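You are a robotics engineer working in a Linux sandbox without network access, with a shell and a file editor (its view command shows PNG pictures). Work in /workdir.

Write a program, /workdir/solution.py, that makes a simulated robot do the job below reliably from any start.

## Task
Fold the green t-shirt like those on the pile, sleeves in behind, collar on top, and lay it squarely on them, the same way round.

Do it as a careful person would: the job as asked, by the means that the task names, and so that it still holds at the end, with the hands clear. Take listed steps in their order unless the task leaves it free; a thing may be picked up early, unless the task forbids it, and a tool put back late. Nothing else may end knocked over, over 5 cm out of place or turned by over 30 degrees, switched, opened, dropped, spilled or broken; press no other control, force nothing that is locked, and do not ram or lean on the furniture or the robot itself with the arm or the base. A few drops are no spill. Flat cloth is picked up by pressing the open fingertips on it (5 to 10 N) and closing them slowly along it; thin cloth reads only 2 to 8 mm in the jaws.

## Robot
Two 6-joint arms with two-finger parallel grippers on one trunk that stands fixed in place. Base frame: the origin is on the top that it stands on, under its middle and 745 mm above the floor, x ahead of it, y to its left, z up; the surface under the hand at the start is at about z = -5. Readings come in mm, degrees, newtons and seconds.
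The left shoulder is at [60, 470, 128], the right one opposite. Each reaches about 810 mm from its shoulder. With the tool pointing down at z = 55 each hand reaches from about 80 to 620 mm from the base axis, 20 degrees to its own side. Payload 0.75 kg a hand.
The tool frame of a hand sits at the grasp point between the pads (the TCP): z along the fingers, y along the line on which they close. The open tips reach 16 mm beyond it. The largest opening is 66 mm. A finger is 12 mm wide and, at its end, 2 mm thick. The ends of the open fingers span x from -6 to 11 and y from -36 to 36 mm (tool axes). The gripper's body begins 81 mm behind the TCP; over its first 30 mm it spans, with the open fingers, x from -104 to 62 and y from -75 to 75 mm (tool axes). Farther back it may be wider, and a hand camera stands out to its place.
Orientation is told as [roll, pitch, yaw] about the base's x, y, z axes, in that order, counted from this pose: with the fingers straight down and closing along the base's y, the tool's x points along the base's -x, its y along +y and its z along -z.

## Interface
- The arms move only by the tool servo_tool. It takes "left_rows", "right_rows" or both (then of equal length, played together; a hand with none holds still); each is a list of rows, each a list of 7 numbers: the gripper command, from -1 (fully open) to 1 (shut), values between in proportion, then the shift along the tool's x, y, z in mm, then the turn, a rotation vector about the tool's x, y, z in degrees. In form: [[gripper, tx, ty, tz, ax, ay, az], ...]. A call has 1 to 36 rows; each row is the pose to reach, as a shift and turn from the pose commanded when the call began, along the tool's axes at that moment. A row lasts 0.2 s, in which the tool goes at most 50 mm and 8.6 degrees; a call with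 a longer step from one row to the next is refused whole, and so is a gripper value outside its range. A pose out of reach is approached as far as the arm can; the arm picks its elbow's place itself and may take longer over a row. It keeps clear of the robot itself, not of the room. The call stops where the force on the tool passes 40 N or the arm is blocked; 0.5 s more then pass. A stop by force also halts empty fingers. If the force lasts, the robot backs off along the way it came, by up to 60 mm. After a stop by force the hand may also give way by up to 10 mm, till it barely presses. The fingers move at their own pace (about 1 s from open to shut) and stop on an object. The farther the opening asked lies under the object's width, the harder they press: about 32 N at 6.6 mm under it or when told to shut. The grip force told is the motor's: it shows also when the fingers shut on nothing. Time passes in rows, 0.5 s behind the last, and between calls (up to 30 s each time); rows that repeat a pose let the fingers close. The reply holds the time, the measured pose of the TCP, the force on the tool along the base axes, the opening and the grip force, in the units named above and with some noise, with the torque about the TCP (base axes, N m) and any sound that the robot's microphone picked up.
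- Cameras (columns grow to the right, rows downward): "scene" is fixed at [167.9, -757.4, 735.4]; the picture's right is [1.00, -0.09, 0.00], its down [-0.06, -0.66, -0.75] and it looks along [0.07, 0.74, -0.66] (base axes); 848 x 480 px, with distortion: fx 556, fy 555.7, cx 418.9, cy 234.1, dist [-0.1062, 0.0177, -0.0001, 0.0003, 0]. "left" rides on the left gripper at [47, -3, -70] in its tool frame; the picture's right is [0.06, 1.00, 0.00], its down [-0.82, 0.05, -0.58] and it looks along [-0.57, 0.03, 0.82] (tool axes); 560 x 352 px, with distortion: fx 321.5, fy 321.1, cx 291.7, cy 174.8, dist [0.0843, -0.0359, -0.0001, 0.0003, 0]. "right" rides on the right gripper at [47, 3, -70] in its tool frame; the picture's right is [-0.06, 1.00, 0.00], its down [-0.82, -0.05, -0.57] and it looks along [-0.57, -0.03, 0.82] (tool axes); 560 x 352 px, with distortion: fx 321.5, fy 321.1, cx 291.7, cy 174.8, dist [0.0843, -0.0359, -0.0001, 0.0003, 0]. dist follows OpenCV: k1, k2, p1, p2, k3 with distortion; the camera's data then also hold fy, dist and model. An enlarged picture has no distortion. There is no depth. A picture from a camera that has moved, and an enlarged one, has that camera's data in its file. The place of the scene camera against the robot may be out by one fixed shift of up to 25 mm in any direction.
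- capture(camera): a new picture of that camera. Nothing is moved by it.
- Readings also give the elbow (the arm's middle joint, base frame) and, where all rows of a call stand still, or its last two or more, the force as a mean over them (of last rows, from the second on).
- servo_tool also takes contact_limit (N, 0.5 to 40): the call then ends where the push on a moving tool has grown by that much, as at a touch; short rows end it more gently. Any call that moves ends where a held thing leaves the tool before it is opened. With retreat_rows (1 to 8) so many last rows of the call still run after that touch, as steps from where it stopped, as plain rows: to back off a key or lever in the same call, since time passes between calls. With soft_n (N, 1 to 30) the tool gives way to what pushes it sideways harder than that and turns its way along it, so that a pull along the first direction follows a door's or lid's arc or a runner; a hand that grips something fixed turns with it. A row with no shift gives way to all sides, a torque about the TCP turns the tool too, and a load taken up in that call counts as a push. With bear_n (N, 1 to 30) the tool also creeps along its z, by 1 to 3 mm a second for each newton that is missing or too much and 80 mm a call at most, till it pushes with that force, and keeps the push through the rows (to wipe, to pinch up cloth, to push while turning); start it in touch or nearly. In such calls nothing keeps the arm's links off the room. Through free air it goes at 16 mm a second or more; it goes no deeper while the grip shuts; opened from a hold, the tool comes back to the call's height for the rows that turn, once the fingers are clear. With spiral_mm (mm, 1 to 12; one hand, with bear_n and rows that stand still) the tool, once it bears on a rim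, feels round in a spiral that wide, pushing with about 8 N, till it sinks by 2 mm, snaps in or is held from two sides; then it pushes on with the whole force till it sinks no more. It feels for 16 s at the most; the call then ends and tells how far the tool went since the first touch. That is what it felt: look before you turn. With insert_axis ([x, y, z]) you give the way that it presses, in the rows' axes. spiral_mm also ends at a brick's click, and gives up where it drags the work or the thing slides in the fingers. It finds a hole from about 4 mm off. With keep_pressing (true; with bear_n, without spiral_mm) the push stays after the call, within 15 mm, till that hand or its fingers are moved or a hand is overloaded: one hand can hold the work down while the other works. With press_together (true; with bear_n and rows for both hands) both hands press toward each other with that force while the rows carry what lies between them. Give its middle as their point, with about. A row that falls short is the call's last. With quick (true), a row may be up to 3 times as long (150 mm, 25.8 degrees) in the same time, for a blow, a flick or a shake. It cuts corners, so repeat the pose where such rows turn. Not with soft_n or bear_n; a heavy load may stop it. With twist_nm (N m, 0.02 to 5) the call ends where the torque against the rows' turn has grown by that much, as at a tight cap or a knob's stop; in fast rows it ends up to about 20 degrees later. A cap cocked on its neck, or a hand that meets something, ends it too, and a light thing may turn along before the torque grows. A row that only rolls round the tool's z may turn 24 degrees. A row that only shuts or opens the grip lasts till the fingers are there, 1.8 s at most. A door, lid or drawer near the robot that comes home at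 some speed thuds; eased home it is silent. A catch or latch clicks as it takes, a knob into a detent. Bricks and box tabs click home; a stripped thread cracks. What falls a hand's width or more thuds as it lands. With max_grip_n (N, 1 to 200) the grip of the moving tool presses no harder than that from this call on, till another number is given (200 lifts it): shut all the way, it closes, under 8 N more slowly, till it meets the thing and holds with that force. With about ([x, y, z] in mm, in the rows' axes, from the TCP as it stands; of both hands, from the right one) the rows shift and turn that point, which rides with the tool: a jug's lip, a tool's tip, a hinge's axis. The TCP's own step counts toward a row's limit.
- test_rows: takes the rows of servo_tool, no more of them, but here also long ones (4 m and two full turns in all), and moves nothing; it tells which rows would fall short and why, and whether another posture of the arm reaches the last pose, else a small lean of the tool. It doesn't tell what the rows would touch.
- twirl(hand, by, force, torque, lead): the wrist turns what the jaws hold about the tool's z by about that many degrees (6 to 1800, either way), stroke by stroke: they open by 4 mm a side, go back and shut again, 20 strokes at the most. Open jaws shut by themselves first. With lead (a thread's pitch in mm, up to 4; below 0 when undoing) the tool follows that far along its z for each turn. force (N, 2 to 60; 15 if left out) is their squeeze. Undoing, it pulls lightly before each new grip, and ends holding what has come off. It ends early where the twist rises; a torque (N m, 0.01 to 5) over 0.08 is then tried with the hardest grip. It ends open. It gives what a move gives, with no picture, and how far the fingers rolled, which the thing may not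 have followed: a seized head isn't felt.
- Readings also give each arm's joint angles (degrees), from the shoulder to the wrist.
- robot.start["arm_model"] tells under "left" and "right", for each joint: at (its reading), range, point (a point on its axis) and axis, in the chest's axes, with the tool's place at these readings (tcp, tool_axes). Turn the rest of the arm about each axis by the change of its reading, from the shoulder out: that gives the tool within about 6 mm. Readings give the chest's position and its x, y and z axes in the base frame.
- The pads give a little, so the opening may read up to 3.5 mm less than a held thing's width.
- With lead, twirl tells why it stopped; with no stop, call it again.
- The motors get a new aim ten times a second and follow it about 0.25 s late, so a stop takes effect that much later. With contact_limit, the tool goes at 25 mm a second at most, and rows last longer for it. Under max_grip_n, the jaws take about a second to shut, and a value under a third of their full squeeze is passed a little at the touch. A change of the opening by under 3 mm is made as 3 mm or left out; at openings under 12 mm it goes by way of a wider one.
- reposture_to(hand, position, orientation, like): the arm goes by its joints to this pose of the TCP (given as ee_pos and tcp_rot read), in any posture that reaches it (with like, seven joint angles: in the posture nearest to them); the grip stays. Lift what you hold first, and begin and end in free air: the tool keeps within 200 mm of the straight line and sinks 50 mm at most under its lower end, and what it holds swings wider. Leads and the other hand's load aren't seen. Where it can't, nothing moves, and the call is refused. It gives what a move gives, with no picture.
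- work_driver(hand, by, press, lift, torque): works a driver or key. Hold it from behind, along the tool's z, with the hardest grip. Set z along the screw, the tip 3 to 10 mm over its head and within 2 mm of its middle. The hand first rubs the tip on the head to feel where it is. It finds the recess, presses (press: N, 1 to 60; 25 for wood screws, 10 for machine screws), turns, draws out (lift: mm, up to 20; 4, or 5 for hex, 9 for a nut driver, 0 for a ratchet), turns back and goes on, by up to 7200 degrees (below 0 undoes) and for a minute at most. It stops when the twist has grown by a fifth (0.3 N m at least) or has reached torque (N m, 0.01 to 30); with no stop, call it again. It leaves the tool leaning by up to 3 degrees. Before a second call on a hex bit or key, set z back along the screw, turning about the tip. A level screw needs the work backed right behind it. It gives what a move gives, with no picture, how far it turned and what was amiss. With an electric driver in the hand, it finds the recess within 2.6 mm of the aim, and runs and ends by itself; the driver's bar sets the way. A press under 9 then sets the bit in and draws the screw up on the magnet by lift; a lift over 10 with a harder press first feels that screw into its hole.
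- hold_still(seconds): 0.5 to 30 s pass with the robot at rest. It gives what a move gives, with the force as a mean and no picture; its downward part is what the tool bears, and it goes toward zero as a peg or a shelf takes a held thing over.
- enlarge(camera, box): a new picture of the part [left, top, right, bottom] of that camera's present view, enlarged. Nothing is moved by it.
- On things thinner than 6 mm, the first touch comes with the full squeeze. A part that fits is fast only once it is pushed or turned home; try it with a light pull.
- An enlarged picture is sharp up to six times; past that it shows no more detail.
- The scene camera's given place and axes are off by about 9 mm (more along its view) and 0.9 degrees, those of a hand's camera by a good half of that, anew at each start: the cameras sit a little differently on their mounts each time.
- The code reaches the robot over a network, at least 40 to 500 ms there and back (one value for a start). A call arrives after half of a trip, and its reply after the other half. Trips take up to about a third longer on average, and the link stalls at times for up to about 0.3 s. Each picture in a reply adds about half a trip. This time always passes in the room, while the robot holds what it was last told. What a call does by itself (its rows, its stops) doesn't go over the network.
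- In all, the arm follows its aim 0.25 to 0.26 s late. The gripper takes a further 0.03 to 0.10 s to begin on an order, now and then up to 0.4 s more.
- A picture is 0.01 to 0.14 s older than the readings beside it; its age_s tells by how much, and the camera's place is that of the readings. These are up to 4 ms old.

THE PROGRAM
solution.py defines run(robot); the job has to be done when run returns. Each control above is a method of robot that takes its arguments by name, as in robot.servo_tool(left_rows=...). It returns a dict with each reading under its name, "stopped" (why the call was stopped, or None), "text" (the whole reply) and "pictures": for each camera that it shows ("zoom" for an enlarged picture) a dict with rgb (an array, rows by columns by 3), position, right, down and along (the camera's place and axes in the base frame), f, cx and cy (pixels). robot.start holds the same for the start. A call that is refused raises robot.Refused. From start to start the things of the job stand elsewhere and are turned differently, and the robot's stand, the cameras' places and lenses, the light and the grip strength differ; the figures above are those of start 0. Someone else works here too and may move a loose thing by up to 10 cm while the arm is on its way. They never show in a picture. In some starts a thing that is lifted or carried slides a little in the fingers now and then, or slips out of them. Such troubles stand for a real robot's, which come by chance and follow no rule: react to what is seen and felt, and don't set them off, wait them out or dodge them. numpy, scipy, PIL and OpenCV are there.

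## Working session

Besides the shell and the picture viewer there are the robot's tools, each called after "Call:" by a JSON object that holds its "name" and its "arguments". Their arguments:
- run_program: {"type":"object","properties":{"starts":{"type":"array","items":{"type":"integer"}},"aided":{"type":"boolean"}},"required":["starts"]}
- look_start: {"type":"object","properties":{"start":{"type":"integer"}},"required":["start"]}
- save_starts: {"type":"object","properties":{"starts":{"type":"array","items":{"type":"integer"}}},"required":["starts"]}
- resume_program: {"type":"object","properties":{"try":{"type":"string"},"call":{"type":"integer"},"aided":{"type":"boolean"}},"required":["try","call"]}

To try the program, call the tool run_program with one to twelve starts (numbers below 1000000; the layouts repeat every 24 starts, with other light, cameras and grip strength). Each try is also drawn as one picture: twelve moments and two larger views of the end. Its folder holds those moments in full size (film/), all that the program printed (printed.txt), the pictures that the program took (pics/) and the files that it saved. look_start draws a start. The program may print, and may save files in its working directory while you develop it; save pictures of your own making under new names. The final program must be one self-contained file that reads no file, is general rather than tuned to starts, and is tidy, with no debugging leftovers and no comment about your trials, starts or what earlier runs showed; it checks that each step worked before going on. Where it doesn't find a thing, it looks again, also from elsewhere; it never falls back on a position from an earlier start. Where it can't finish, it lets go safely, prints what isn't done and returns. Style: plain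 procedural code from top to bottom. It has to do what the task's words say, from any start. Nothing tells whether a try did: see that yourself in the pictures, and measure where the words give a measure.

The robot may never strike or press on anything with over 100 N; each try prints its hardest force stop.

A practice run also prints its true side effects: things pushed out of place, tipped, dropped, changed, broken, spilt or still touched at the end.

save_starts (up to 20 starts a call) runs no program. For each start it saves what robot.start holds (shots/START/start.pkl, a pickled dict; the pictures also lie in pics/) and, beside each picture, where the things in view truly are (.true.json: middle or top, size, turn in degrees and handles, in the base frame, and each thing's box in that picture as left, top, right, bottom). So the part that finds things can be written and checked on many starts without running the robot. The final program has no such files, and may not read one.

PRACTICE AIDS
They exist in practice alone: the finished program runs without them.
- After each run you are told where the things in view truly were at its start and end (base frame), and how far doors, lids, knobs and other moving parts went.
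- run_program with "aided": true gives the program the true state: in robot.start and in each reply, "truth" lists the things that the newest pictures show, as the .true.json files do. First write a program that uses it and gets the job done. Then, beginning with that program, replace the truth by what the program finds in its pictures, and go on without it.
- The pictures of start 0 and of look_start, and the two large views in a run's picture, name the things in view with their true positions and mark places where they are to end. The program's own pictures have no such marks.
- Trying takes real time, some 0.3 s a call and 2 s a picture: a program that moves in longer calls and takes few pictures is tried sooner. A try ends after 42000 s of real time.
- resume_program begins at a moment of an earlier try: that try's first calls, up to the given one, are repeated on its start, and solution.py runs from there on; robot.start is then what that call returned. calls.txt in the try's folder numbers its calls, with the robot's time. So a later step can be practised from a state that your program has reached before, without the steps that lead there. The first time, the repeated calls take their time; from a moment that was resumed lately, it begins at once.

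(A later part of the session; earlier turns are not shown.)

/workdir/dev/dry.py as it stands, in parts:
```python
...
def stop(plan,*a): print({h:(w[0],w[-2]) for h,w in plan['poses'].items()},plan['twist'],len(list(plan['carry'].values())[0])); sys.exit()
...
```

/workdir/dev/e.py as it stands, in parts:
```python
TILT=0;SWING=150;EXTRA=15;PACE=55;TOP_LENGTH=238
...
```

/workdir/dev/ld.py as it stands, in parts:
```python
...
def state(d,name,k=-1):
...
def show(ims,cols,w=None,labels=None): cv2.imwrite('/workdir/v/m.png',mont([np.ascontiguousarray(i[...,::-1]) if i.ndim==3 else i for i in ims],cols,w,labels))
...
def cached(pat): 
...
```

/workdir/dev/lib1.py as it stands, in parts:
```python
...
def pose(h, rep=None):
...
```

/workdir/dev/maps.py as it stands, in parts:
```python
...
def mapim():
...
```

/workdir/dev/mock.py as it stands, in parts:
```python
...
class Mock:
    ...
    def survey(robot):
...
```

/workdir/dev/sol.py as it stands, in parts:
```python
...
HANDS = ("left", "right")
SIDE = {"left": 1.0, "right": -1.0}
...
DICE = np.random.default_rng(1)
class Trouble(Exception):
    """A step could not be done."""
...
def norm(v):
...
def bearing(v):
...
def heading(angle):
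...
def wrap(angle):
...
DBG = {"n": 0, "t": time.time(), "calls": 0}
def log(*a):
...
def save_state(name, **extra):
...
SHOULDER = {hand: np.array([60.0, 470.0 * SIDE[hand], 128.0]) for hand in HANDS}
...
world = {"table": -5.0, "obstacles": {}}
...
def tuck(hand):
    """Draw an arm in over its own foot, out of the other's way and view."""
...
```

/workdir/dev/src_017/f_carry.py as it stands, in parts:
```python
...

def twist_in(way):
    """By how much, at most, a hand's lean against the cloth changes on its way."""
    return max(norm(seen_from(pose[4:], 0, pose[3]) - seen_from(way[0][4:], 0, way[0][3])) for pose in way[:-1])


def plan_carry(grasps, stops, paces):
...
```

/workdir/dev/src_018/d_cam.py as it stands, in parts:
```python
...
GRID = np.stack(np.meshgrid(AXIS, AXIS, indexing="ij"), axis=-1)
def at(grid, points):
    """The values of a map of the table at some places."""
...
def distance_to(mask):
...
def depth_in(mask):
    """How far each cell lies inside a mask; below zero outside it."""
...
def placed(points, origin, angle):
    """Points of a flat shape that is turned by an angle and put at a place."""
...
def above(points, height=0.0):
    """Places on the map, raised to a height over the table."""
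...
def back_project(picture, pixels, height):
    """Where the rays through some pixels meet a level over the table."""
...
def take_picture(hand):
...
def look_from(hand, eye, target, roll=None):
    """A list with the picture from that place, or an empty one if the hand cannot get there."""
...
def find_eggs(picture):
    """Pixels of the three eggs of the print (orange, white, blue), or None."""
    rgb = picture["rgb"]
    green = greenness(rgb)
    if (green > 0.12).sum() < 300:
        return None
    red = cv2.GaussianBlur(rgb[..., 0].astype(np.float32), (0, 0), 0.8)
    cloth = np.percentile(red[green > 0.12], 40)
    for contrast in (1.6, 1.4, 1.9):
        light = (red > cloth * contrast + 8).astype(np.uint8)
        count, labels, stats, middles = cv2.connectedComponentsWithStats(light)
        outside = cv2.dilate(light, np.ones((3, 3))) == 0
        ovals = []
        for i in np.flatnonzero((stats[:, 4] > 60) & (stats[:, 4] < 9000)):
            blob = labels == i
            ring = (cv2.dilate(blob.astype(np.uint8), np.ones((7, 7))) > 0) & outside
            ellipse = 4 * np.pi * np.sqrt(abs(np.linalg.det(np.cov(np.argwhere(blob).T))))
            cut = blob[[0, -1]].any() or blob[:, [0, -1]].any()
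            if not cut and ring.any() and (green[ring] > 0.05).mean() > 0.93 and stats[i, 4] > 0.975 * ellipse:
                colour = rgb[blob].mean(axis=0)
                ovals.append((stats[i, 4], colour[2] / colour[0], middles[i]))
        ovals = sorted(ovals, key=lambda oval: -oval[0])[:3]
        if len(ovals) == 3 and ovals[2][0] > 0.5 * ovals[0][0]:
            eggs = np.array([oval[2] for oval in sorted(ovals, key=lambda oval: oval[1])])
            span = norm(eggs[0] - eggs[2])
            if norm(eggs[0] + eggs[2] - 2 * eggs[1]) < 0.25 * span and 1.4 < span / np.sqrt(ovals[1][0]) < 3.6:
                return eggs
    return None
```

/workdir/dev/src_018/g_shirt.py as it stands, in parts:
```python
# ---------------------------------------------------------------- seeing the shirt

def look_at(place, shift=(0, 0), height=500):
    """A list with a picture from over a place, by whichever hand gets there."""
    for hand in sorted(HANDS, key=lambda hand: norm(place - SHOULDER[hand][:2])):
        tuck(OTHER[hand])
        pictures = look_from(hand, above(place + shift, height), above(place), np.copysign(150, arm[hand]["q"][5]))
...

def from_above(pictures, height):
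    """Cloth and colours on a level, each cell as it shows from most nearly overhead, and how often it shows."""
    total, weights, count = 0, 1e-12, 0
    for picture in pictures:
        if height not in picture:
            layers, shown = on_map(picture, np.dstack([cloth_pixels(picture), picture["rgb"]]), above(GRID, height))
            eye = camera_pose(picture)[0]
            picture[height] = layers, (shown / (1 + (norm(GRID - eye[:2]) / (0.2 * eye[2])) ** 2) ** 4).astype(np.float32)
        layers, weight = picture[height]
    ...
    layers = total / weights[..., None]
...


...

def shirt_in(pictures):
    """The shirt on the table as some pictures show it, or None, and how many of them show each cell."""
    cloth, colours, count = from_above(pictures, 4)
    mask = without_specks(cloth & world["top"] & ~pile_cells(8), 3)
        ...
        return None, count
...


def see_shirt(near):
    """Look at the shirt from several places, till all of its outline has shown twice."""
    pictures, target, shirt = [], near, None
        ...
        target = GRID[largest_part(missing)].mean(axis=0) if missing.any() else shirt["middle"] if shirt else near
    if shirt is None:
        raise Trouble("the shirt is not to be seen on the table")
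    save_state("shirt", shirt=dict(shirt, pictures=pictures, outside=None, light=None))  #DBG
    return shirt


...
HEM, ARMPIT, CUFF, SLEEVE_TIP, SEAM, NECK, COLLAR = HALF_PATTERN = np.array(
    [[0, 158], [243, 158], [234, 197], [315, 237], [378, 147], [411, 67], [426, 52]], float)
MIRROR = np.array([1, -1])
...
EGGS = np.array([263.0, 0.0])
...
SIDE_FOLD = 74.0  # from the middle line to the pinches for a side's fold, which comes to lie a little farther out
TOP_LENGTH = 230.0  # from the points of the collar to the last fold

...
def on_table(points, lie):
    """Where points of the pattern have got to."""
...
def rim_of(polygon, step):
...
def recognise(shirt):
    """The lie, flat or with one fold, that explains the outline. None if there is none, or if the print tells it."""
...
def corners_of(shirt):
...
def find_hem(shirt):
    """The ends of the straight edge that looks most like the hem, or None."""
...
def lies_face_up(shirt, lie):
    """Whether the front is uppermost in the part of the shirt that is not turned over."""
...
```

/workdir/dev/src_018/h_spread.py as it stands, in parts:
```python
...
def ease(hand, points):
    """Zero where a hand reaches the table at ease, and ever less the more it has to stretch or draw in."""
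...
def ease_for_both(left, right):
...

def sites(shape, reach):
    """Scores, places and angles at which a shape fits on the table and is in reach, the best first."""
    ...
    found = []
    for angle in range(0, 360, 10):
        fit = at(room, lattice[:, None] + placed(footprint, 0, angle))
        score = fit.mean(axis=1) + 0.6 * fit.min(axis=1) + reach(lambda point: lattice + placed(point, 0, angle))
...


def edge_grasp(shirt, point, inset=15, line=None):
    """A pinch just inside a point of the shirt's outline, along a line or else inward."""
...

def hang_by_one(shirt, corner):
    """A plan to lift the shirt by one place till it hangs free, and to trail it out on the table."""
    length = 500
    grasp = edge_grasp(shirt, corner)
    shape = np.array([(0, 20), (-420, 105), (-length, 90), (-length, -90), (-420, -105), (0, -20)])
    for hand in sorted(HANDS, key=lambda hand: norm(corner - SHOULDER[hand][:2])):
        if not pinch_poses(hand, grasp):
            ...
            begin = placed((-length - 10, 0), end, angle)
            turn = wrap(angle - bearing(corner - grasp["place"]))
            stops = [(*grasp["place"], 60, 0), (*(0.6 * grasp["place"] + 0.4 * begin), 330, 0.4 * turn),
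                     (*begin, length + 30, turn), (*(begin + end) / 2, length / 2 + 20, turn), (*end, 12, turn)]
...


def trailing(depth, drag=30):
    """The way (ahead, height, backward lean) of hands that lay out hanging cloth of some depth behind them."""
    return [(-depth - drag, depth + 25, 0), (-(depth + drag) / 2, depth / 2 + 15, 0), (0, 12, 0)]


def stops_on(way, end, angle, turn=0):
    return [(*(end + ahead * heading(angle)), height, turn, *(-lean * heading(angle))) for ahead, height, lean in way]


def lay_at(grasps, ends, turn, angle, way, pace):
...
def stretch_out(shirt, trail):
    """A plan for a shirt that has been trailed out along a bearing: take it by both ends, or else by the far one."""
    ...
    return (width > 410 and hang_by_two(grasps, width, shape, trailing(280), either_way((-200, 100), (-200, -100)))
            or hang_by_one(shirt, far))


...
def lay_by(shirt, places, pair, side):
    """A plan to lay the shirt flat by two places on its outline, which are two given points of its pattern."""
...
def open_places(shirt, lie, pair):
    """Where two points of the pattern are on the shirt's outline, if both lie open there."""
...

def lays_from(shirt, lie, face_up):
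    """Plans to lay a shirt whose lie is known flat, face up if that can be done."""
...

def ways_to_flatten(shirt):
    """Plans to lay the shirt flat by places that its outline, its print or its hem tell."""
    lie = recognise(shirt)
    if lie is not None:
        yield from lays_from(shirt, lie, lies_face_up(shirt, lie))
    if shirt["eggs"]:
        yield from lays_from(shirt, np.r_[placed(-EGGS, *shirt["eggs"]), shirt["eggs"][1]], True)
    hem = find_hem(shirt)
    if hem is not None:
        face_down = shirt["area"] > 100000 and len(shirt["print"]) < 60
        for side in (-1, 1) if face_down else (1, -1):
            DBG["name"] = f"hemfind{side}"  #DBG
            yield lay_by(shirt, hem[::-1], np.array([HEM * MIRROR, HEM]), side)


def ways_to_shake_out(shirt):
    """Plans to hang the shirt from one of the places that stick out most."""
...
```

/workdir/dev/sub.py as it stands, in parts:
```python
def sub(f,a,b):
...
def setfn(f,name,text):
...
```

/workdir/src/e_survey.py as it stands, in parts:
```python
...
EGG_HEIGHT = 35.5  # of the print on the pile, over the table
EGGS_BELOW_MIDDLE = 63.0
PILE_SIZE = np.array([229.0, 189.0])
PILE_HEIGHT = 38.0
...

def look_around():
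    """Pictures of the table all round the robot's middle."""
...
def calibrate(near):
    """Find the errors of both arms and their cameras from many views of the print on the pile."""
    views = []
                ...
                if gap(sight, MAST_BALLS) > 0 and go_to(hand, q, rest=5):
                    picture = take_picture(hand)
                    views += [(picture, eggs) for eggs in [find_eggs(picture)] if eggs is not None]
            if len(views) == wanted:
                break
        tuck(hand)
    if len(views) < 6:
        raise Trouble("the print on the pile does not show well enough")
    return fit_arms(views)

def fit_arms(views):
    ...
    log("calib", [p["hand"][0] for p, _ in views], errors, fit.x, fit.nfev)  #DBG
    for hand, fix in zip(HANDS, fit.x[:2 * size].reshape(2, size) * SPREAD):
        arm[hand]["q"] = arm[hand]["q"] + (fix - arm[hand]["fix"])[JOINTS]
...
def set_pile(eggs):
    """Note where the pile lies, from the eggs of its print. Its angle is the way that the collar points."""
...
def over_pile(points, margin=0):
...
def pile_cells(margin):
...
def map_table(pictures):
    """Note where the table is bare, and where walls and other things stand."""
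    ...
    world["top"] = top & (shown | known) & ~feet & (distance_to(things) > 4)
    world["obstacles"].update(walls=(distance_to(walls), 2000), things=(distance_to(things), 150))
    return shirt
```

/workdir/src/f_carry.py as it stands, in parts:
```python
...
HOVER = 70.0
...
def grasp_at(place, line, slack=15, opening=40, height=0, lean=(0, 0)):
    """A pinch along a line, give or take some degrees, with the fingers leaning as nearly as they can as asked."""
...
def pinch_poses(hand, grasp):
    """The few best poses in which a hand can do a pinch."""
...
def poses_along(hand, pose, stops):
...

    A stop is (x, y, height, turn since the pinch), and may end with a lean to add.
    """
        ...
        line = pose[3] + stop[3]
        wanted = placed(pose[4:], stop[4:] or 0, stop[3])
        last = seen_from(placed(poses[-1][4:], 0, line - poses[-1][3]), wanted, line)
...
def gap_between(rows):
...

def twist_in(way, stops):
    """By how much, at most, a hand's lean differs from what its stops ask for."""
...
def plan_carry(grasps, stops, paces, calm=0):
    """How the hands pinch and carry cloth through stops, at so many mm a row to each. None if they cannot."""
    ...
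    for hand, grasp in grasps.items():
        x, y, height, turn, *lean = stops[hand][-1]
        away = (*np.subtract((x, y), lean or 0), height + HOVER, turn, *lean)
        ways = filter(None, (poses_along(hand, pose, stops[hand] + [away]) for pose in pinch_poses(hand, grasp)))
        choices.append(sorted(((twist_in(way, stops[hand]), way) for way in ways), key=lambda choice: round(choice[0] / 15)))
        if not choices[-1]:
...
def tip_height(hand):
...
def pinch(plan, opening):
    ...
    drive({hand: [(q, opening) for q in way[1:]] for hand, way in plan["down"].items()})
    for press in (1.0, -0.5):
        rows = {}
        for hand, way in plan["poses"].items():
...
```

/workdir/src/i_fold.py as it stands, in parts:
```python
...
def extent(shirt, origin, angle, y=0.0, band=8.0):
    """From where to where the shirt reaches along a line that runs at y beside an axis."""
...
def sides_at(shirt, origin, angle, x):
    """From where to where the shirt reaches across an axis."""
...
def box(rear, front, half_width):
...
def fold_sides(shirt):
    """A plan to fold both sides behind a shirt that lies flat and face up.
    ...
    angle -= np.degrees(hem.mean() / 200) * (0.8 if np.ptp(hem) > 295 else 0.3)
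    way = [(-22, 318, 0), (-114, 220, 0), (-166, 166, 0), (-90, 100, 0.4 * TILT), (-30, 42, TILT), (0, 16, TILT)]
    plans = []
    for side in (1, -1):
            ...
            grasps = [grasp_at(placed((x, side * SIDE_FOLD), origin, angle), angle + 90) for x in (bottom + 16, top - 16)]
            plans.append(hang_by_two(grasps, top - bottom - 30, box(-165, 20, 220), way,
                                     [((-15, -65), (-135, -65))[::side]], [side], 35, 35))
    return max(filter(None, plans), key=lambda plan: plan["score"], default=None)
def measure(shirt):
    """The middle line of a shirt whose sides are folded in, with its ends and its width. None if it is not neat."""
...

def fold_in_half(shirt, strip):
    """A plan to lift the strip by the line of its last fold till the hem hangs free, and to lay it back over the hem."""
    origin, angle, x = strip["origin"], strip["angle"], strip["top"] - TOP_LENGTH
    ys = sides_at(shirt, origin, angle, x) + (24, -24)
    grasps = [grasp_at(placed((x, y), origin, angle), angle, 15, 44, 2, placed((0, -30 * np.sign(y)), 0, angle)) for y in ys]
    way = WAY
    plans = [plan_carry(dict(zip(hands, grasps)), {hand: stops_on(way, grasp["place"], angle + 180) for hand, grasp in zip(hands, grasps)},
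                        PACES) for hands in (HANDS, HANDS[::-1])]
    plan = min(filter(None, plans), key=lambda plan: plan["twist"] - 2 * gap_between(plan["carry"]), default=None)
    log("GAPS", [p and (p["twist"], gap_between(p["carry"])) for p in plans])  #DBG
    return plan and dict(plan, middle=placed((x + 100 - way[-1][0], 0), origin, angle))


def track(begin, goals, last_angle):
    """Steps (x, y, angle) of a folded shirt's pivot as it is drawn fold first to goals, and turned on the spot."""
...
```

View /workdir/v/m.png

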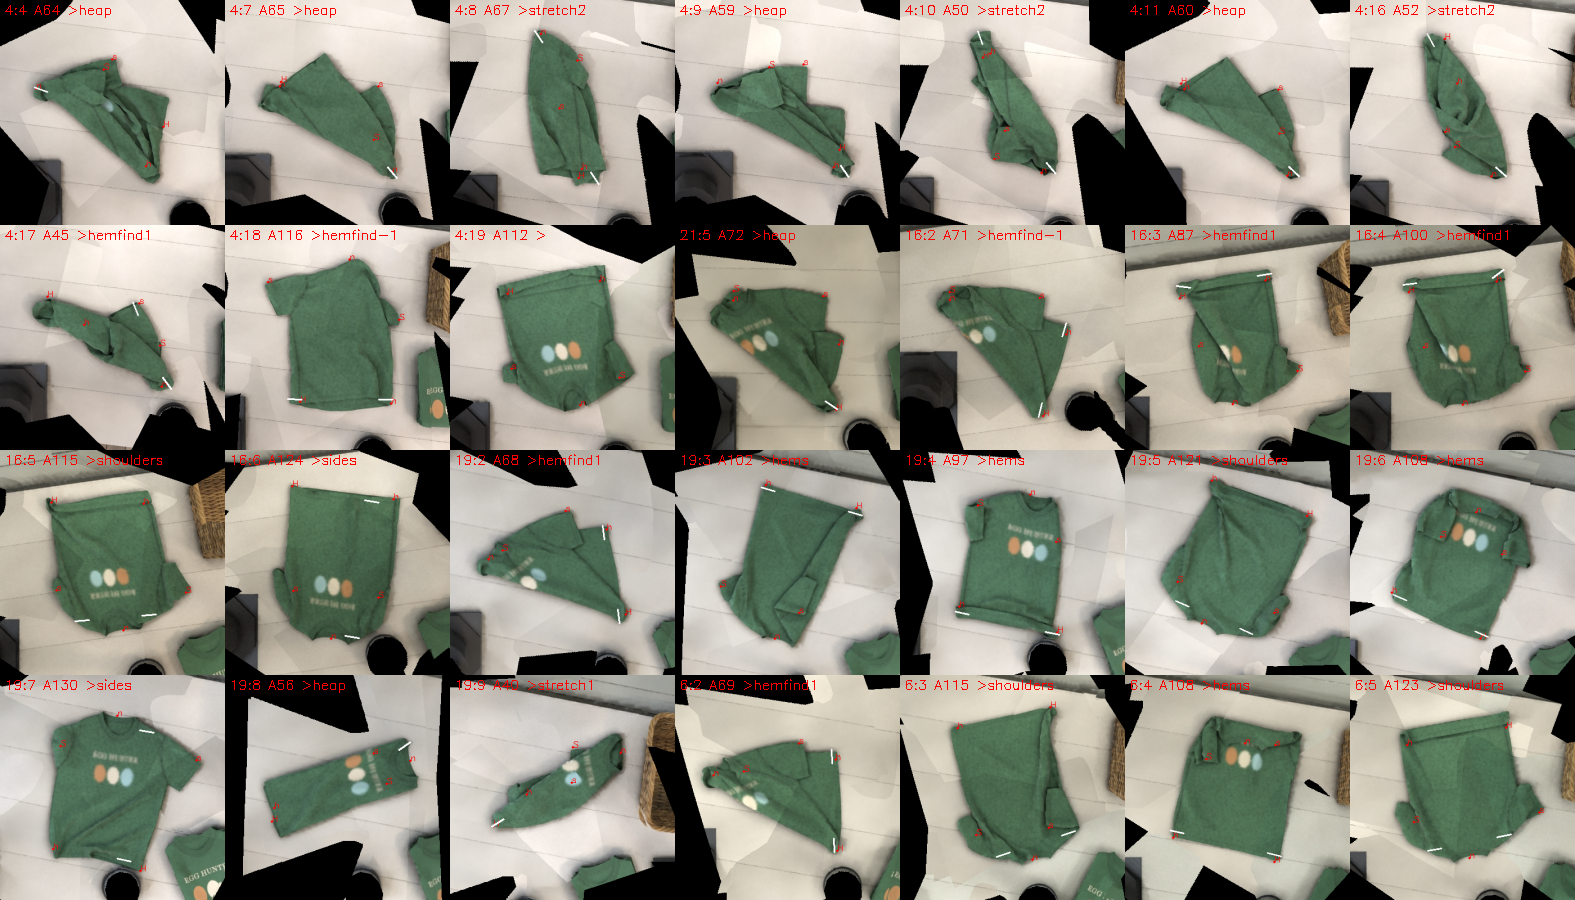

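```bash
cd /workdir && cp -r src dev/src_032 && cat > /tmp/ed.py <<'EOF'
exec(open('/workdir/dev/sub.py').read())
# ---- cameras: every trio of eggs
sub('src/d_cam.py','''    """Pixels of the three eggs of the print (orange, white, blue), or None."""''','''    """For each print in a picture, the pixels of its three eggs: orange, white and blue."""''')
sub('src/d_cam.py','''    if (green > 0.12).sum() < 300:
        return None''','''    if (green > 0.12).sum() < 300:
        return []''')
s=open('/workdir/src/d_cam.py').read(); i=s.index('        ovals = sorted(ovals, key=lambda oval: -oval[0])[:3]')
open('/workdir/src/d_cam.py','w').write(s[:i].replace("ovals.append((stats[i, 4], colour[2] / colour[0], middles[i]))","ovals.append((colour[2] / colour[0], stats[i, 4], *middles[i]))").replace("count, labels, stats","_, labels, stats")+'''        prints = []
        for trio in map(np.array, itertools.combinations(sorted(ovals), 3)):
            tints, areas, eggs = trio[:, 0], trio[:, 1], trio[:, 2:]
            span = norm(eggs[0] - eggs[2])
            if (areas.min() > 0.5 * areas.max() and tints[2] > 1.15 * tints[0]
                    and norm(eggs[0] + eggs[2] - 2 * eggs[1]) < 0.25 * span and 1.4 < span / np.sqrt(np.median(areas)) < 3.6):
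                prints.append(eggs)
        if prints:
            return prints
    return []


def prints_near(pictures, place, within):
    """Pairs of a picture and the eggs of a print that it shows near a place."""
    return [(picture, eggs) for picture in pictures for eggs in find_eggs(picture)
            if norm(back_project(picture, eggs, 45)[1, :2] - place[:2]) < within]


''')
sub('src/e_survey.py','''                    picture = take_picture(hand)
                    views += [(picture, eggs) for eggs in [find_eggs(picture)] if eggs is not None]
            if len(views) == wanted:''','''                    views += prints_near([take_picture(hand)], near, 150)
            if len(views) >= wanted:''')
sub('src/e_survey.py','things=(distance_to(things), 150))\n    return','things=(np.maximum(distance_to(things) - 22, 0), 150))\n    return')
setfn('src/e_survey.py','look_around','''
def look_around(shift):
    """Pictures of the table all round the robot's middle. A shift gives other views."""
    pictures = []
    for hand in HANDS:
        for swing in range(-20, 161, 30):
            out = heading(-SIDE[hand] * (swing - shift))
            foot = SHOULDER[hand][:2]
            reach = 330 if 60 < swing < 120 else 470
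            pictures += look_from(hand, above(foot + 260 * out, 540 - 7 * shift), above(foot + reach * out), 160)
        tuck(hand)
    return pictures
''')
open('/workdir/src/e_survey.py','a').write('''def survey():
    """Find the pile, calibrate the arms on it and map the table. Gives a place at which to look for the shirt."""
    for shift in (0, 10, 20):
        pictures = look_around(shift)
        seen = [back_project(picture, eggs, EGG_HEIGHT)[1] for picture in pictures for eggs in find_eggs(picture)]
        eggs = calibrate(min(seen, key=lambda place: norm(seen - place).sum())) if seen else None
        if eggs is not None:
            set_pile(eggs)
            heap = map_table(pictures)
            return GRID[heap if heap.any() else world["top"]].mean(axis=0)
    raise Trouble("the pile of folded shirts is not to be seen")


''')
sub('src/e_survey.py','''    if len(views) < 6:
        raise Trouble("the print on the pile does not show well enough")
    return fit_arms(views)''','''    return fit_arms(views) if len(views) > 5 else None''')
sub('src/e_survey.py','''from many views of the print on the pile."""''','''from many views of the pile's print. Gives its eggs, or None."""''')
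sub('src/e_survey.py','''    for hand, fix in zip(HANDS, fit.x''','''    if np.percentile(errors, 80) > 2:
        return None
    for hand, fix in zip(HANDS, fit.x''')
# ---- carrying: no lean in stops, blocked pinch
sub('src/f_carry.py','''    A stop is (x, y, height, turn since the pinch), and may end with a lean to add.''','''    A stop is (x, y, height, turn since the pinch).''')
sub('src/f_carry.py','placed(pose[4:], stop[4:] or 0, stop[3])','placed(pose[4:], 0, stop[3])')
setfn('src/f_carry.py','twist_in','''
def twist_in(way):
    """By how much, at most, a hand's lean against the cloth changes on its way."""
    return max(norm(pose[4:] - placed(way[0][4:], 0, pose[3] - way[0][3])) for pose in way[:-1])
''')
sub('src/f_carry.py','''        x, y, height, turn, *lean = stops[hand][-1]
        away = (*np.subtract((x, y), lean or 0), height + HOVER, turn, *lean)
''','''        away = np.add(stops[hand][-1], (0, 0, HOVER, 0))
''')
sub('src/f_carry.py','twist_in(way, stops[hand])','twist_in(way)')
sub('src/f_carry.py','''    for press in (1.0, -0.5):
''','''    if any(tip_height(hand) > way[0][2] + 22 for hand, way in plan["poses"].items()):
        return False
    for press in (1.0, -0.5):
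''')
# ---- seeing
sub('src/g_shirt.py','def shirt_in(pictures):','def shirt_in(pictures, height=4):')
sub('src/g_shirt.py','from_above(pictures, 4)','from_above(pictures, height)')
sub('src/g_shirt.py','''    if shirt is None:
        raise Trouble("the shirt is not to be seen on the table")
    save_state("shirt", shirt=dict(shirt, pictures=pictures, outside=None, light=None))  #DBG
    return shirt
''','''    if shirt and shirt["area"] < 80000:
        shirt = shirt_in(pictures, round(BULK / shirt["area"] / 2))[0]
    if shirt: save_state("shirt", shirt=dict(shirt, pictures=pictures, outside=None, light=None))  #DBG
    return shirt


def see_pile(corners):
    """Pictures from over some corners of the pile, and the eggs of its uppermost print, or None."""
    pictures = [picture for corner in corners
                for picture in look_at(world["pile"][0], placed(0.42 * PILE_SIZE * corner, 0, world["pile"][1]), 400)]
    views = prints_near(pictures, placed((-EGGS_BELOW_MIDDLE, 0), *world["pile"]), 135)
    if len(views) < 2:
        return pictures, None
    places = np.array([[back_project(picture, eggs, height) for picture, eggs in views] for height in range(130)])
    return pictures, places[places.std(axis=1).sum(axis=(1, 2)).argmin()].mean(axis=0)


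def pile_is_bare():
    """Whether the pile's own print shows. If it does, note where the pile lies now."""
    for corners in ([(1, 1), (-1, -1)], [(-1, 1), (0, 0), (1, -1)]):
        eggs = see_pile(corners)[1]
        log("PILE", None if eggs is None else (eggs[:, 2].mean() - world["table"], eggs[:, :2].mean(axis=0) - placed((-EGGS_BELOW_MIDDLE, 0), *world["pile"])))  #DBG
        if eggs is not None and abs(eggs[0, 2] - world["table"] - EGG_HEIGHT) < 7:
            set_pile(eggs)
            return True
    return False
''')
sub('src/g_shirt.py','till all of its outline has shown twice."""','till all of its outline has shown twice. None if it is not on the table."""')
sub('src/g_shirt.py','seeing the shirt\n\n','seeing the shirt\n\nBULK = 1.5e6  # the shirt\'s area times its thickness, however it is folded\n\n\n')
sub('src/g_shirt.py','TOP_LENGTH = 230.0','TOP_LENGTH = 228.0')
# ---- spreading
setfn('src/h_spread.py','trailing','''
def trailing(depth, drag=30):
    """The ways (ahead, height) of two hands that lay out hanging cloth of some depth behind them."""
    return np.array([[(-depth - drag, depth + 25), (-(depth + drag) / 2, depth / 2 + 15), (0, 12)]] * 2)
''')
setfn('src/h_spread.py','stops_on','''
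def stops_on(way, end, angle, turn=0):
    return [(*(end + ahead * heading(angle)), height, turn) for ahead, height in way]
''')
setfn('src/h_spread.py','lay_at','''
def lay_at(grasps, ends, turn, angle, ways, pace):
    """A plan for the hands to lift cloth, turn it and follow their ways, which lead along a bearing to their ends."""
    places = np.array([grasp["place"] for grasp in grasps.values()])
    begins, top, middle = ends + ways[:, 0, :1] * heading(angle), ways[0, 0, 1] + 7, places.mean(axis=0)
    swung = [placed(places - middle, middle + share * (begins.mean(axis=0) - middle), share * turn) for share in (0.2, 0.6)]
    stops = {hand: [(*places[i], 60, 0), (*swung[0][i], 0.8 * top, 0.2 * turn), (*swung[1][i], top + 10, 0.6 * turn),
                    (*begins[i], top, turn)] + stops_on(ways[i], ends[i], angle, turn) for i, hand in enumerate(grasps)}
    return plan_carry(grasps, stops, [35, 1.5 * pace, 1.5 * pace, 1.2 * pace, 8] + [pace] * (len(ways[0]) - 1), 4)
''')
setfn('src/h_spread.py','hang_by_two','''
def hang_by_two(grasps, width, shape, ways, later, sides=(1, -1), pace=50, twists=(60, 88)):
    """A plan to lift the shirt by two places, stretch it between them and lay it out on the table along two ways.

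    The shape that it takes lies behind the grasps (x below zero), which end at y = +-width / 2. Later lists choices
    of places, given likewise, for the hands' next pinch; one should come to lie in reach. A side of -1 mirrors it all.
    The twists are what the hands should keep below, and what they must.
    """
    options = []
    for hands, side in itertools.product((HANDS, HANDS[::-1]), sides):
        ends = np.array([(0, side * width / 2), (0, -side * width / 2)])

        def reach(put):
            now = sum(ease(hand, put(end)) + ease(hand, put(end + (way[:, 0].min(), 0))) for hand, end, way in zip(hands, ends, ways))
            return now + 2 * np.max([ease_for_both(*map(put, np.multiply(pair, (1, side)))) for pair in later], axis=0)

        if all(pinch_poses(hand, grasp) for hand, grasp in zip(hands, grasps)):
            across = bearing(grasps[0]["place"] - grasps[1]["place"]) - 90 * side
            options += [(score, origin, angle, wrap(angle - across), hands, ends)
                        for score, origin, angle in sites(shape * [1, side], reach, across + np.arange(-130, 131, 10))]
    found = []
    for score, origin, angle, turn, hands, ends in sorted(options, key=lambda option: DICE.uniform(0, 4) - option[0])[:60]:
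        plan = lay_at(dict(zip(hands, grasps)), placed(ends, origin, angle), turn, angle, ways, pace)
        if plan and plan["twist"] < twists[1]:
            found.append(dict(plan, middle=origin + shape[:, 0].mean() * heading(angle), score=score - max(plan["twist"] - twists[0], 0)))
            if plan["twist"] < twists[0]:
                break
    return max(found, key=lambda plan: plan["score"], default=None)
''')
sub('src/h_spread.py','def sites(shape, reach):','def sites(shape, reach, angles=range(0, 360, 10)):')
sub('src/h_spread.py','    for angle in range(0, 360, 10):\n        fit','    for angle in angles:\n        fit')
sub('src/h_spread.py','def hang_by_one(shirt, corner):','def hang_by_one(grasp):')
sub('src/h_spread.py','    grasp = edge_grasp(shirt, corner)\n','')
sub('src/h_spread.py','norm(corner - SHOULDER[hand][:2])','norm(grasp["place"] - SHOULDER[hand][:2])')
sub('src/h_spread.py','wrap(angle - bearing(corner - grasp["place"]))','wrap(angle - grasp["line"] + 180)')
sub('src/h_spread.py','[(*grasp["place"], 60, 0), (*(0.6','[(*grasp["place"], grasp["height"] + 60, 0), (*(0.6')
sub('src/h_spread.py','hang_by_one(shirt, far))','hang_by_one(edge_grasp(shirt, far, 17)))')
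setfn('src/h_spread.py','lays_from','''
def lays_from(shirt, lie, side):
    """Plans to lay a shirt whose lie is known flat, the best first. Side -1 turns it over.

    Cloth that is turned over in the fingers leaves a flap beyond them, so pinches that are not turned count for more.
    """
    shoulder = (NECK + SEAM) / 2
    pairs = {"shoulders": ((shoulder, shoulder * MIRROR), 80, 25), "hem": ((HEM * MIRROR, HEM), 65, 50),
             "left side": ((HEM, SLEEVE_TIP), 35, 0), "right side": ((SLEEVE_TIP * MIRROR, HEM * MIRROR), 35, 0),
             "collar": ((NECK, NECK * MIRROR), 10, -30)}
    plans = []
    for name, (pair, *merits) in pairs.items():
        places = open_places(shirt, lie, np.array(pair))
        plan = places is not None and lay_by(shirt, places, np.array(pair), side)
        if plan:
            turned = np.mean([(len(lie) > 3 and point @ heading(lie[3]) > lie[4]) != (side < 0) for point in pair])
            merit = np.interp(turned, (0, 1), merits) - norm(places - on_table(np.array(pair), lie)).mean() / 2
            plans.append((DICE.uniform(0, 10) + merit + plan["score"], name, plan))
        if places is not None: log("OPTION", name, side, plan and np.array([turned, merit, plan["score"], plan["twist"]]))  #DBG
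    return [item[1:] for item in sorted(plans, reverse=True)]
''')
setfn('src/h_spread.py','ways_to_flatten','''
def ways_to_flatten(shirt):
    """Named plans to lay the shirt flat, face up if that can be done, by places that its print, outline or hem tell."""
    lie, hem = recognise(shirt), find_hem(shirt)
    if lie is not None:
        side = 1 if lies_face_up(shirt, lie) else -1
        yield from lays_from(shirt, lie, side)
    if shirt["eggs"]:
        yield from lays_from(shirt, np.r_[placed(-EGGS, *shirt["eggs"]), shirt["eggs"][1]], 1)
    if hem is not None:
        wide, printed = shirt["area"] > 90000, len(shirt["print"]) > 60
        for way in (1, -1) if not wide else (1,) if printed else (-1, 1):
            yield "edge", lay_by(shirt, hem[::-1], np.array([HEM * MIRROR, HEM]), way)
    if lie is not None and not (side > 0 and shirt["area"] > 95000):
        yield from lays_from(shirt, lie, -side)
''')
setfn('src/h_spread.py','ways_to_shake_out','''
def ways_to_shake_out(shirt, last):
    """Plans to hang the shirt from a place that sticks out, away from where two hands held it last."""
    held = [way[-1][:2] for way in last["poses"].values()] if len(last.get("poses", ())) == 2 else []

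    def merit(corner):
        return DICE.uniform(0, 15) + norm(corner - shirt["middle"]) + min([200] + [norm(corner - end) for end in held])

    for corner in sorted(corners_of(shirt), key=merit, reverse=True):
        yield hang_by_one(edge_grasp(shirt, corner, 22))
''')
# ---- folding
s=open('/workdir/src/i_fold.py').read(); open('/workdir/src/i_fold.py','w').write(s[:s.index('def track(')].replace('folding\n\n','''folding
# The ways of the hands (ahead, height) in the two folds.

SIDES_WAYS = np.array([[(-28, 318), (-120, 220), (-169, 166), (-90, 100), (-30, 42), (0, 16)],
                       [(-66, 318), (-158, 220), (-188, 166), (-98, 100), (-32, 42), (0, 16)]])
HALF_WAY = [(0, 40), (-170, 168), (-160, 168), (-80, 168), (-5, 110), (65, 28), (110, 20)]
HALF_PACES = (30, 55, 20, 45, 55, 55, 40)


''',1)+'''# ---------------------------------------------------------------- onto the pile
# One hand draws the folded shirt by the middle of its last fold. The shirt swings about a pivot near its collar.

PIVOT = 55.0  # from the middle of the folded shirt
DRAW_HEIGHT, CLIMB_HEIGHT = 20.0, 138.0  # of the hand over the table, away from the pile and over it
CLIMB_SHORTENING = 70.0  # by how much the hand is nearer to the pivot when it has climbed


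def track(begin, goals, last_angle):
    """Steps (x, y, angle) of the pivot as the shirt is drawn fold first to goals, and turned on the spot."""
    steps = [begin]
    for goal in [*goals, None]:
        *place, angle = steps[-1]
        turn = wrap((last_angle if goal is None else bearing(place - goal)) - angle)
        steps += list(np.linspace(steps[-1], (*place, angle + turn), int(abs(turn) / 15) + 2)[1:])
        if goal is not None:
            steps += list(np.linspace(steps[-1], (*goal, angle + turn), int(norm(goal - place) / 50) + 2)[1:])
    return np.array(steps)


def swept(steps, points):
    """Where points, given from the pivot, are at each step."""
    turned = np.exp(1j * np.radians(steps[:, 2:])) * (np.reshape(points, (-1, 2)) @ [1, 1j])
    return steps[:, None, :2] + np.dstack([turned.real, turned.imag])


def draw_along(shirt, steps, hand):
    """A plan to draw the folded shirt along a track. Near the pile its fold is raised, so that it does not shove."""
    edge = extent(shirt, steps[0, :2], steps[0, 2], 0, 6)[0]
    grasp = grasp_at(swept(steps, (edge + 10, 0))[0, 0], steps[0, 2], 15, 56, 2)
    way = swept(steps, (edge + 26, 0))[:, 0]
    raised = np.interp(at(distance_to(pile_cells(0)), way), (50, 130), (1, 0)) * over_pile(steps[-1, :2])
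    turns = np.cumsum(np.diff(steps[:, 2], prepend=steps[0, 2]) * (1 - LAG * raised))
    stops = np.c_[way + CLIMB_SHORTENING * raised[:, None] * (swept(steps, (1, 0))[:, 0] - steps[:, :2]),
                  DRAW_HEIGHT + raised * (CLIMB_HEIGHT - DRAW_HEIGHT), turns].tolist()
    stops.append([*way[-1], DRAW_HEIGHT + raised[-1] * PILE_HEIGHT, turns[-1]])
    plan = plan_carry({hand: grasp}, {hand: stops}, [45] * len(stops))
    return plan and plan["twist"] < 45 and dict(plan, middle=placed((-PIVOT, 0), steps[-1, :2], steps[-1, 2]), steps=steps)


def ways_onto_pile(shirt, packet):
    """Named plans to draw the folded shirt onto the pile, or else as far toward it as one hand gets it."""
    middle = (packet["bottom"] + packet["top"] - 8) / 2
    begin = np.r_[placed((middle + PIVOT, 0), packet["origin"], packet["angle"]), packet["angle"]]
    goals = placed([(PIVOT + 25, 0), (PIVOT, 0)], *world["pile"])
    rim = rim_of(box(-115 - PIVOT, 115 - PIVOT, 92), 45)
    room, from_pile = depth_in(world["top"]), distance_to(pile_cells(0))

    def cost(steps):
        places, moves = swept(steps, rim), np.abs(np.diff(steps, axis=0))
        arrived = norm(steps[1:, :2] - goals[1]) < 30
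        cramped = np.maximum(20 - at(room, places).min(axis=1), 0)[1:] * ~arrived
        touching = np.maximum(15 - at(from_pile, places).min(axis=1), 0)[1:] * ~arrived
        return (4 * cramped + moves[:, 2] * (0.6 + 1.9 * arrived + touching) + 0.2 * norm(moves[:, :2])).sum()

    detours = [[]] + [[goals[0] + distance * heading(world["pile"][1] + angle)]
                      for distance in range(220, 461, 40) for angle in range(-120, 121, 10)]
    tracks = sorted((track(begin, [*detour, *goals], world["pile"][1]) for detour in detours), key=cost)
    hands = sorted(HANDS, key=lambda hand: norm(goals[1] - SHOULDER[hand][:2]))
    for steps in tracks[:12:2]:
        log("TRACK", round(cost(steps)), steps[0], "swing on pile", np.ptp(steps[norm(steps[:, :2] - goals[1]) < 30, 2]))  #DBG
        yield "onto the pile", draw_along(shirt, steps, hands[0])
        clear = np.flatnonzero(at(from_pile, swept(steps, rim)).min(axis=1) > 30)
        for count, hand in itertools.product(clear[clear > 2][::-2], hands[::-1]):
            yield "toward the pile", draw_along(shirt, steps[:count + 1], hand)


''')
sub('src/i_fold.py','''    way = [(-22, 318, 0), (-114, 220, 0), (-166, 166, 0), (-90, 100, 0.4 * TILT), (-30, 42, TILT), (0, 16, TILT)]
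''','')
sub('src/i_fold.py','box(-165, 20, 220), way,','box(-175, 20, 220), SIDES_WAYS,')
sub('src/i_fold.py','[side], 35, 35))','[side], 35, (32, 45)))')
setfn('src/i_fold.py','fold_in_half','''
def fold_in_half(shirt, strip):
    """A plan to lift the strip by the line of its last fold, draw the hem under it and lay it back on top."""
    origin, angle, x = strip["origin"], strip["angle"], strip["top"] - TOP_LENGTH
    ys = sides_at(shirt, origin, angle, x) + (24, -24)
    grasps = [grasp_at(placed((x, y), origin, angle), angle, 15, 44, 2, placed((0, -30 * np.sign(y)), 0, angle)) for y in ys]
    stops = [stops_on(HALF_WAY, grasp["place"], angle + 180) for grasp in grasps]
    plans = [plan_carry(dict(zip(hands, grasps)), dict(zip(hands, stops)), HALF_PACES) for hands in (HANDS, HANDS[::-1])]
    plan = min(filter(None, plans), key=lambda plan: plan["twist"] - 2 * gap_between(plan["carry"]), default=None)
    log("GAPS", [p and (p["twist"], gap_between(p["carry"])) for p in plans])  #DBG
    return plan and dict(plan, middle=placed((x + 100 - HALF_WAY[-1][0], 0), origin, angle))
''')
open('/workdir/src/j_main.py','w').write('''# ---------------------------------------------------------------- the job

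def ways_on(shirt, last):
    """Named plans for the shirt as it lies, those first that bring it farthest. A plan may be missing."""
    folded = measure(shirt)
    if folded and folded["bottom"] < -235:
        yield "in half", fold_in_half(shirt, folded)
    elif folded and -100 < folded["bottom"] < -35:
        yield from ways_onto_pile(shirt, folded)
    if shirt["eggs"] and shirt["area"] > 113000:
        yield "sides in", fold_sides(shirt)
    if "trail" in last:
        yield "stretch", stretch_out(shirt, last["trail"])
    if not folded:
        yield from ways_to_flatten(shirt)


def next_step(shirt, last, names):
    """The name and plan of the next step. What has been tried again and again gives way to something else."""
    stuck = len(names) > 8 and not {"shake", "sides in"} & set(names[-9:])
    for name, plan in () if stuck else ways_on(shirt, last):
        if plan and names[-3:] != [name] * 3:
            return name, plan
    for plan in filter(None, ways_to_shake_out(shirt, last)):
        return "shake", plan
    raise Trouble("the shirt lies where the hands cannot pick it up")


''')
EOF
python3 /tmp/ed.py && bash dev/build.sh && cat > dev/t_next.py <<'EOF'
# t_next.py RUN s:k,.. [v] : next step for cached states (parallel), drawn on the map
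__name__='x'; exec(open('/workdir/dev/maps.py').read())
import multiprocessing as mp, subprocess
sol.LAG=0.1
def one(n):
    d,k=n.split(':'); d=f'{sys.argv[1]}_start{d}'; c=next(cached(f'{d}_{int(k):02d}')); state(d,'shirt',int(k)); t=time.time(); L=[]; sol.log=lambda *a:L.append(' '.join(map(str,a)))
    if int(sys.argv[1])<33: o=world['obstacles']; o['things']=(np.maximum(o['things'][0]-22,0),150)
    sh=c['shirt']
    try: name,pl=sol.next_step(sh,{},[])
    except Trouble: name,pl='NONE',None
    print(n,name,'%.0fs'%(time.time()-t),pl and (round(pl['twist']),round(pl.get('score',0))),*([l[7:] for l in L if l[:4]=='OPTI']+[l for l in L if l[:4]=='TRAC'] if len(sys.argv)>3 else []),flush=True)
    im,px=mapim(); cv2.polylines(im,[np.array([px(q) for q in sh['outline']])],True,(0,90,0),3)
    if pl:
        for b in swept(pl['steps'],box(-170,60,92))[::2] if 'steps' in pl else []: cv2.polylines(im,[np.array([px(q) for q in b])],True,(0,0,255),1)
        for h,w in pl['poses'].items(): cv2.polylines(im,[np.array([px(q) for q in w])],False,(255,0,255) if h=='left' else (255,128,0),2)
    return im[110:580,200:700],f'{n} {name}'
R=[one(n) for n in sys.argv[2].split(',')]
show([r[0] for r in R],min(6,len(R)),260,[r[1] for r in R])
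EOF
python3 dev/idx.py 018 half 0; python3 dev/t_next.py 018 $(python3 dev/idx.py 018 half 0) v
```

```text
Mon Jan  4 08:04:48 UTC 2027
0:7,1:5,1:10,13:12,16:17,2:5,5:8,6:11,9:6
0:7 toward the pile 0s (0, 0) TRACK 386 [351.4 130.8 -75.6] swing on pile 89.00593751843384
1:5 onto the pile 0s (0, 0) TRACK 577 [284.4  91.3   9.8] swing on pile 111.41912097707768
1:10 toward the pile 0s (0, 0) TRACK 660 [271.4 124.1 -58.7] swing on pile 114.17223010049028
13:12 toward the pile 1s (10, 0) TRACK 650 [253.1  99.9 -60.1] swing on pile 89.99999999999994
16:17 onto the pile 0s (0, 0) TRACK 187 [275.9  94.3   6.9] swing on pile 36.0377857262053
2:5 toward the pile 0s (0, 0) TRACK 431 [329.2  88.4 -69.1] swing on pile 70.00000000000001
5:8 toward the pile 0s (0, 0) TRACK 388 [304.6 126.8 -59.4] swing on pile 90.69978449949318
6:11 toward the pile 1s (0, 0) TRACK 619 [207.4  70.5 -60.8] swing on pile 90.0
9:6 onto the pile 0s (0, 0) TRACK 319 [273.1 135.6  17.8] swing on pile 82.29646349717763
```

View /workdir/v/m.png

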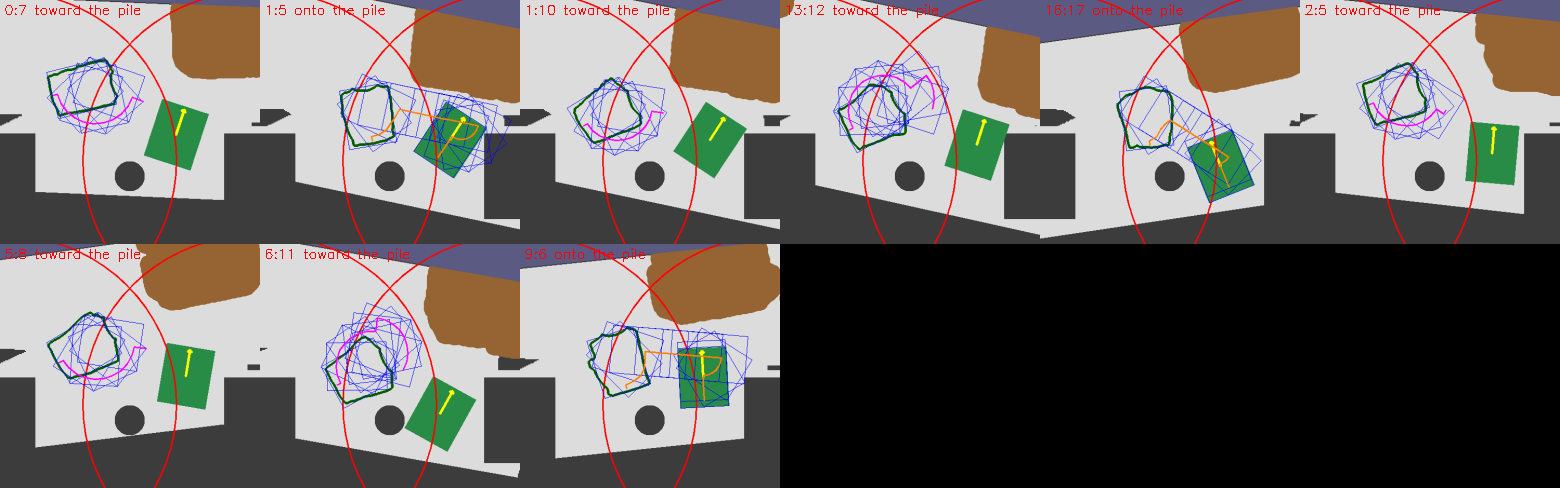

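```bash
cd /workdir && time python3 dev/t_next.py 018 13:2,13:3,13:6,13:7,21:7,21:8,16:11,16:12,6:3,6:4,6:6,19:3,19:4,19:5,2:12,5:2,7:3,9:2,4:19 v 2>&1 | cut -c1-330
```

```text
13:2 shoulders 3s (30, 76) shoulders -1 [ 1.  24.4 76.5 30. ] left side -1 [ 0.5  7.4 55.6 40. ] collar -1 [  1.  -31.4  73.4  30. ]
13:3 edge 9s (70, 61)
13:6 shoulders 3s (30, 79) shoulders -1 [ 1.  24.2 78.9 30. ] left side -1 [  1.  -10.2  57.7  55. ] collar -1 [  1.  -31.5  74.   30. ]
13:7 hem 2s (70, 64) hem 1 [ 0.  52.2 64.3 70. ]
21:7 shoulders 13s (30, 23) shoulders -1 [ 1.  23.2 23.2 30. ] left side -1 None collar -1 None
21:8 shake 1s (55, 0)
16:11 shoulders 13s (55, 28) shoulders -1 [ 1.  23.7 28.2 55. ] left side -1 None collar -1 None
16:12 shake 1s (40, 0)
6:3 hem 15s (70, 57) shoulders -1 [ 1.  21.  71.7 55. ] hem -1 [ 0.5 50.7 57.  70. ] right side -1 [  1.  -12.7  50.2  55. ] collar -1 None
6:4 hem 7s (70, 51) hem 1 [ 0.  61.7 51.1 70. ]
6:6 hem 7s (70, 52) hem 1 [ 0.  51.3 51.9 70. ]
19:3 hem 12s (55, 65) hem -1 [ 0.5 50.2 64.9 55. ] right side -1 [ 1.  -8.3 74.1 55. ] collar -1 None
19:4 hem 12s (70, 56) hem 1 [ 0.  46.  56.4 70. ] left side 1 [ 0.  15.7 23.6 85. ]
19:5 hem 10s (55, 66) shoulders -1 [ 1.  21.6 77.3 30. ] hem -1 [ 1.  40.7 66.3 55. ] collar -1 None
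Traceback (most recent call last):
  File "/workdir/dev/t_next.py", line 17, in <module>
    R=[one(n) for n in sys.argv[2].split(',')]
       ~~~^^^
  File "/workdir/dev/t_next.py", line 6, in one
    d,k=n.split(':'); d=f'{sys.argv[1]}_start{d}'; c=next(cached(f'{d}_{int(k):02d}')); state(d,'shirt',int(k)); t=time.time(); L=[]; sol.log=lambda *a:L.append(' '.join(map(str,a)))
                                                     ~~~~^^^^^^^^^^^^^^^^^^^^^^^^^^^^^
StopIteration
real	1m49.256s
user	1m46.104s
sys	0m0.424s
```

```bash
cd /workdir && python3 dev/t_next.py 018 5:2,7:3,9:2,4:19 v 2>&1 | cut -c1-330; python3 dev/seq.py 018 13:2-3,21:7-8,16:11-12,19:4,4:19,13:7,21:12,5:2,7:3 6 260
```

```text
5:2 collar 10s (70, 46) left side -1 [  0.5   7.7 -25.8  85. ] collar -1 [  1.  -30.7  46.3  70. ]
7:3 right side 2s (55, 8) shoulders -1 None right side -1 [ 0.  25.6  8.2 55. ] collar -1 None
9:2 right side 13s (70, 9) hem -1 None left side -1 None right side -1 [ 0.5 14.7  9.4 70. ]
4:19 shoulders 12s (55, 36) shoulders 1 [ 0.  75.7 35.6 55. ] hem 1 [ 0.  41.4 34.  20. ] collar 1 None
```

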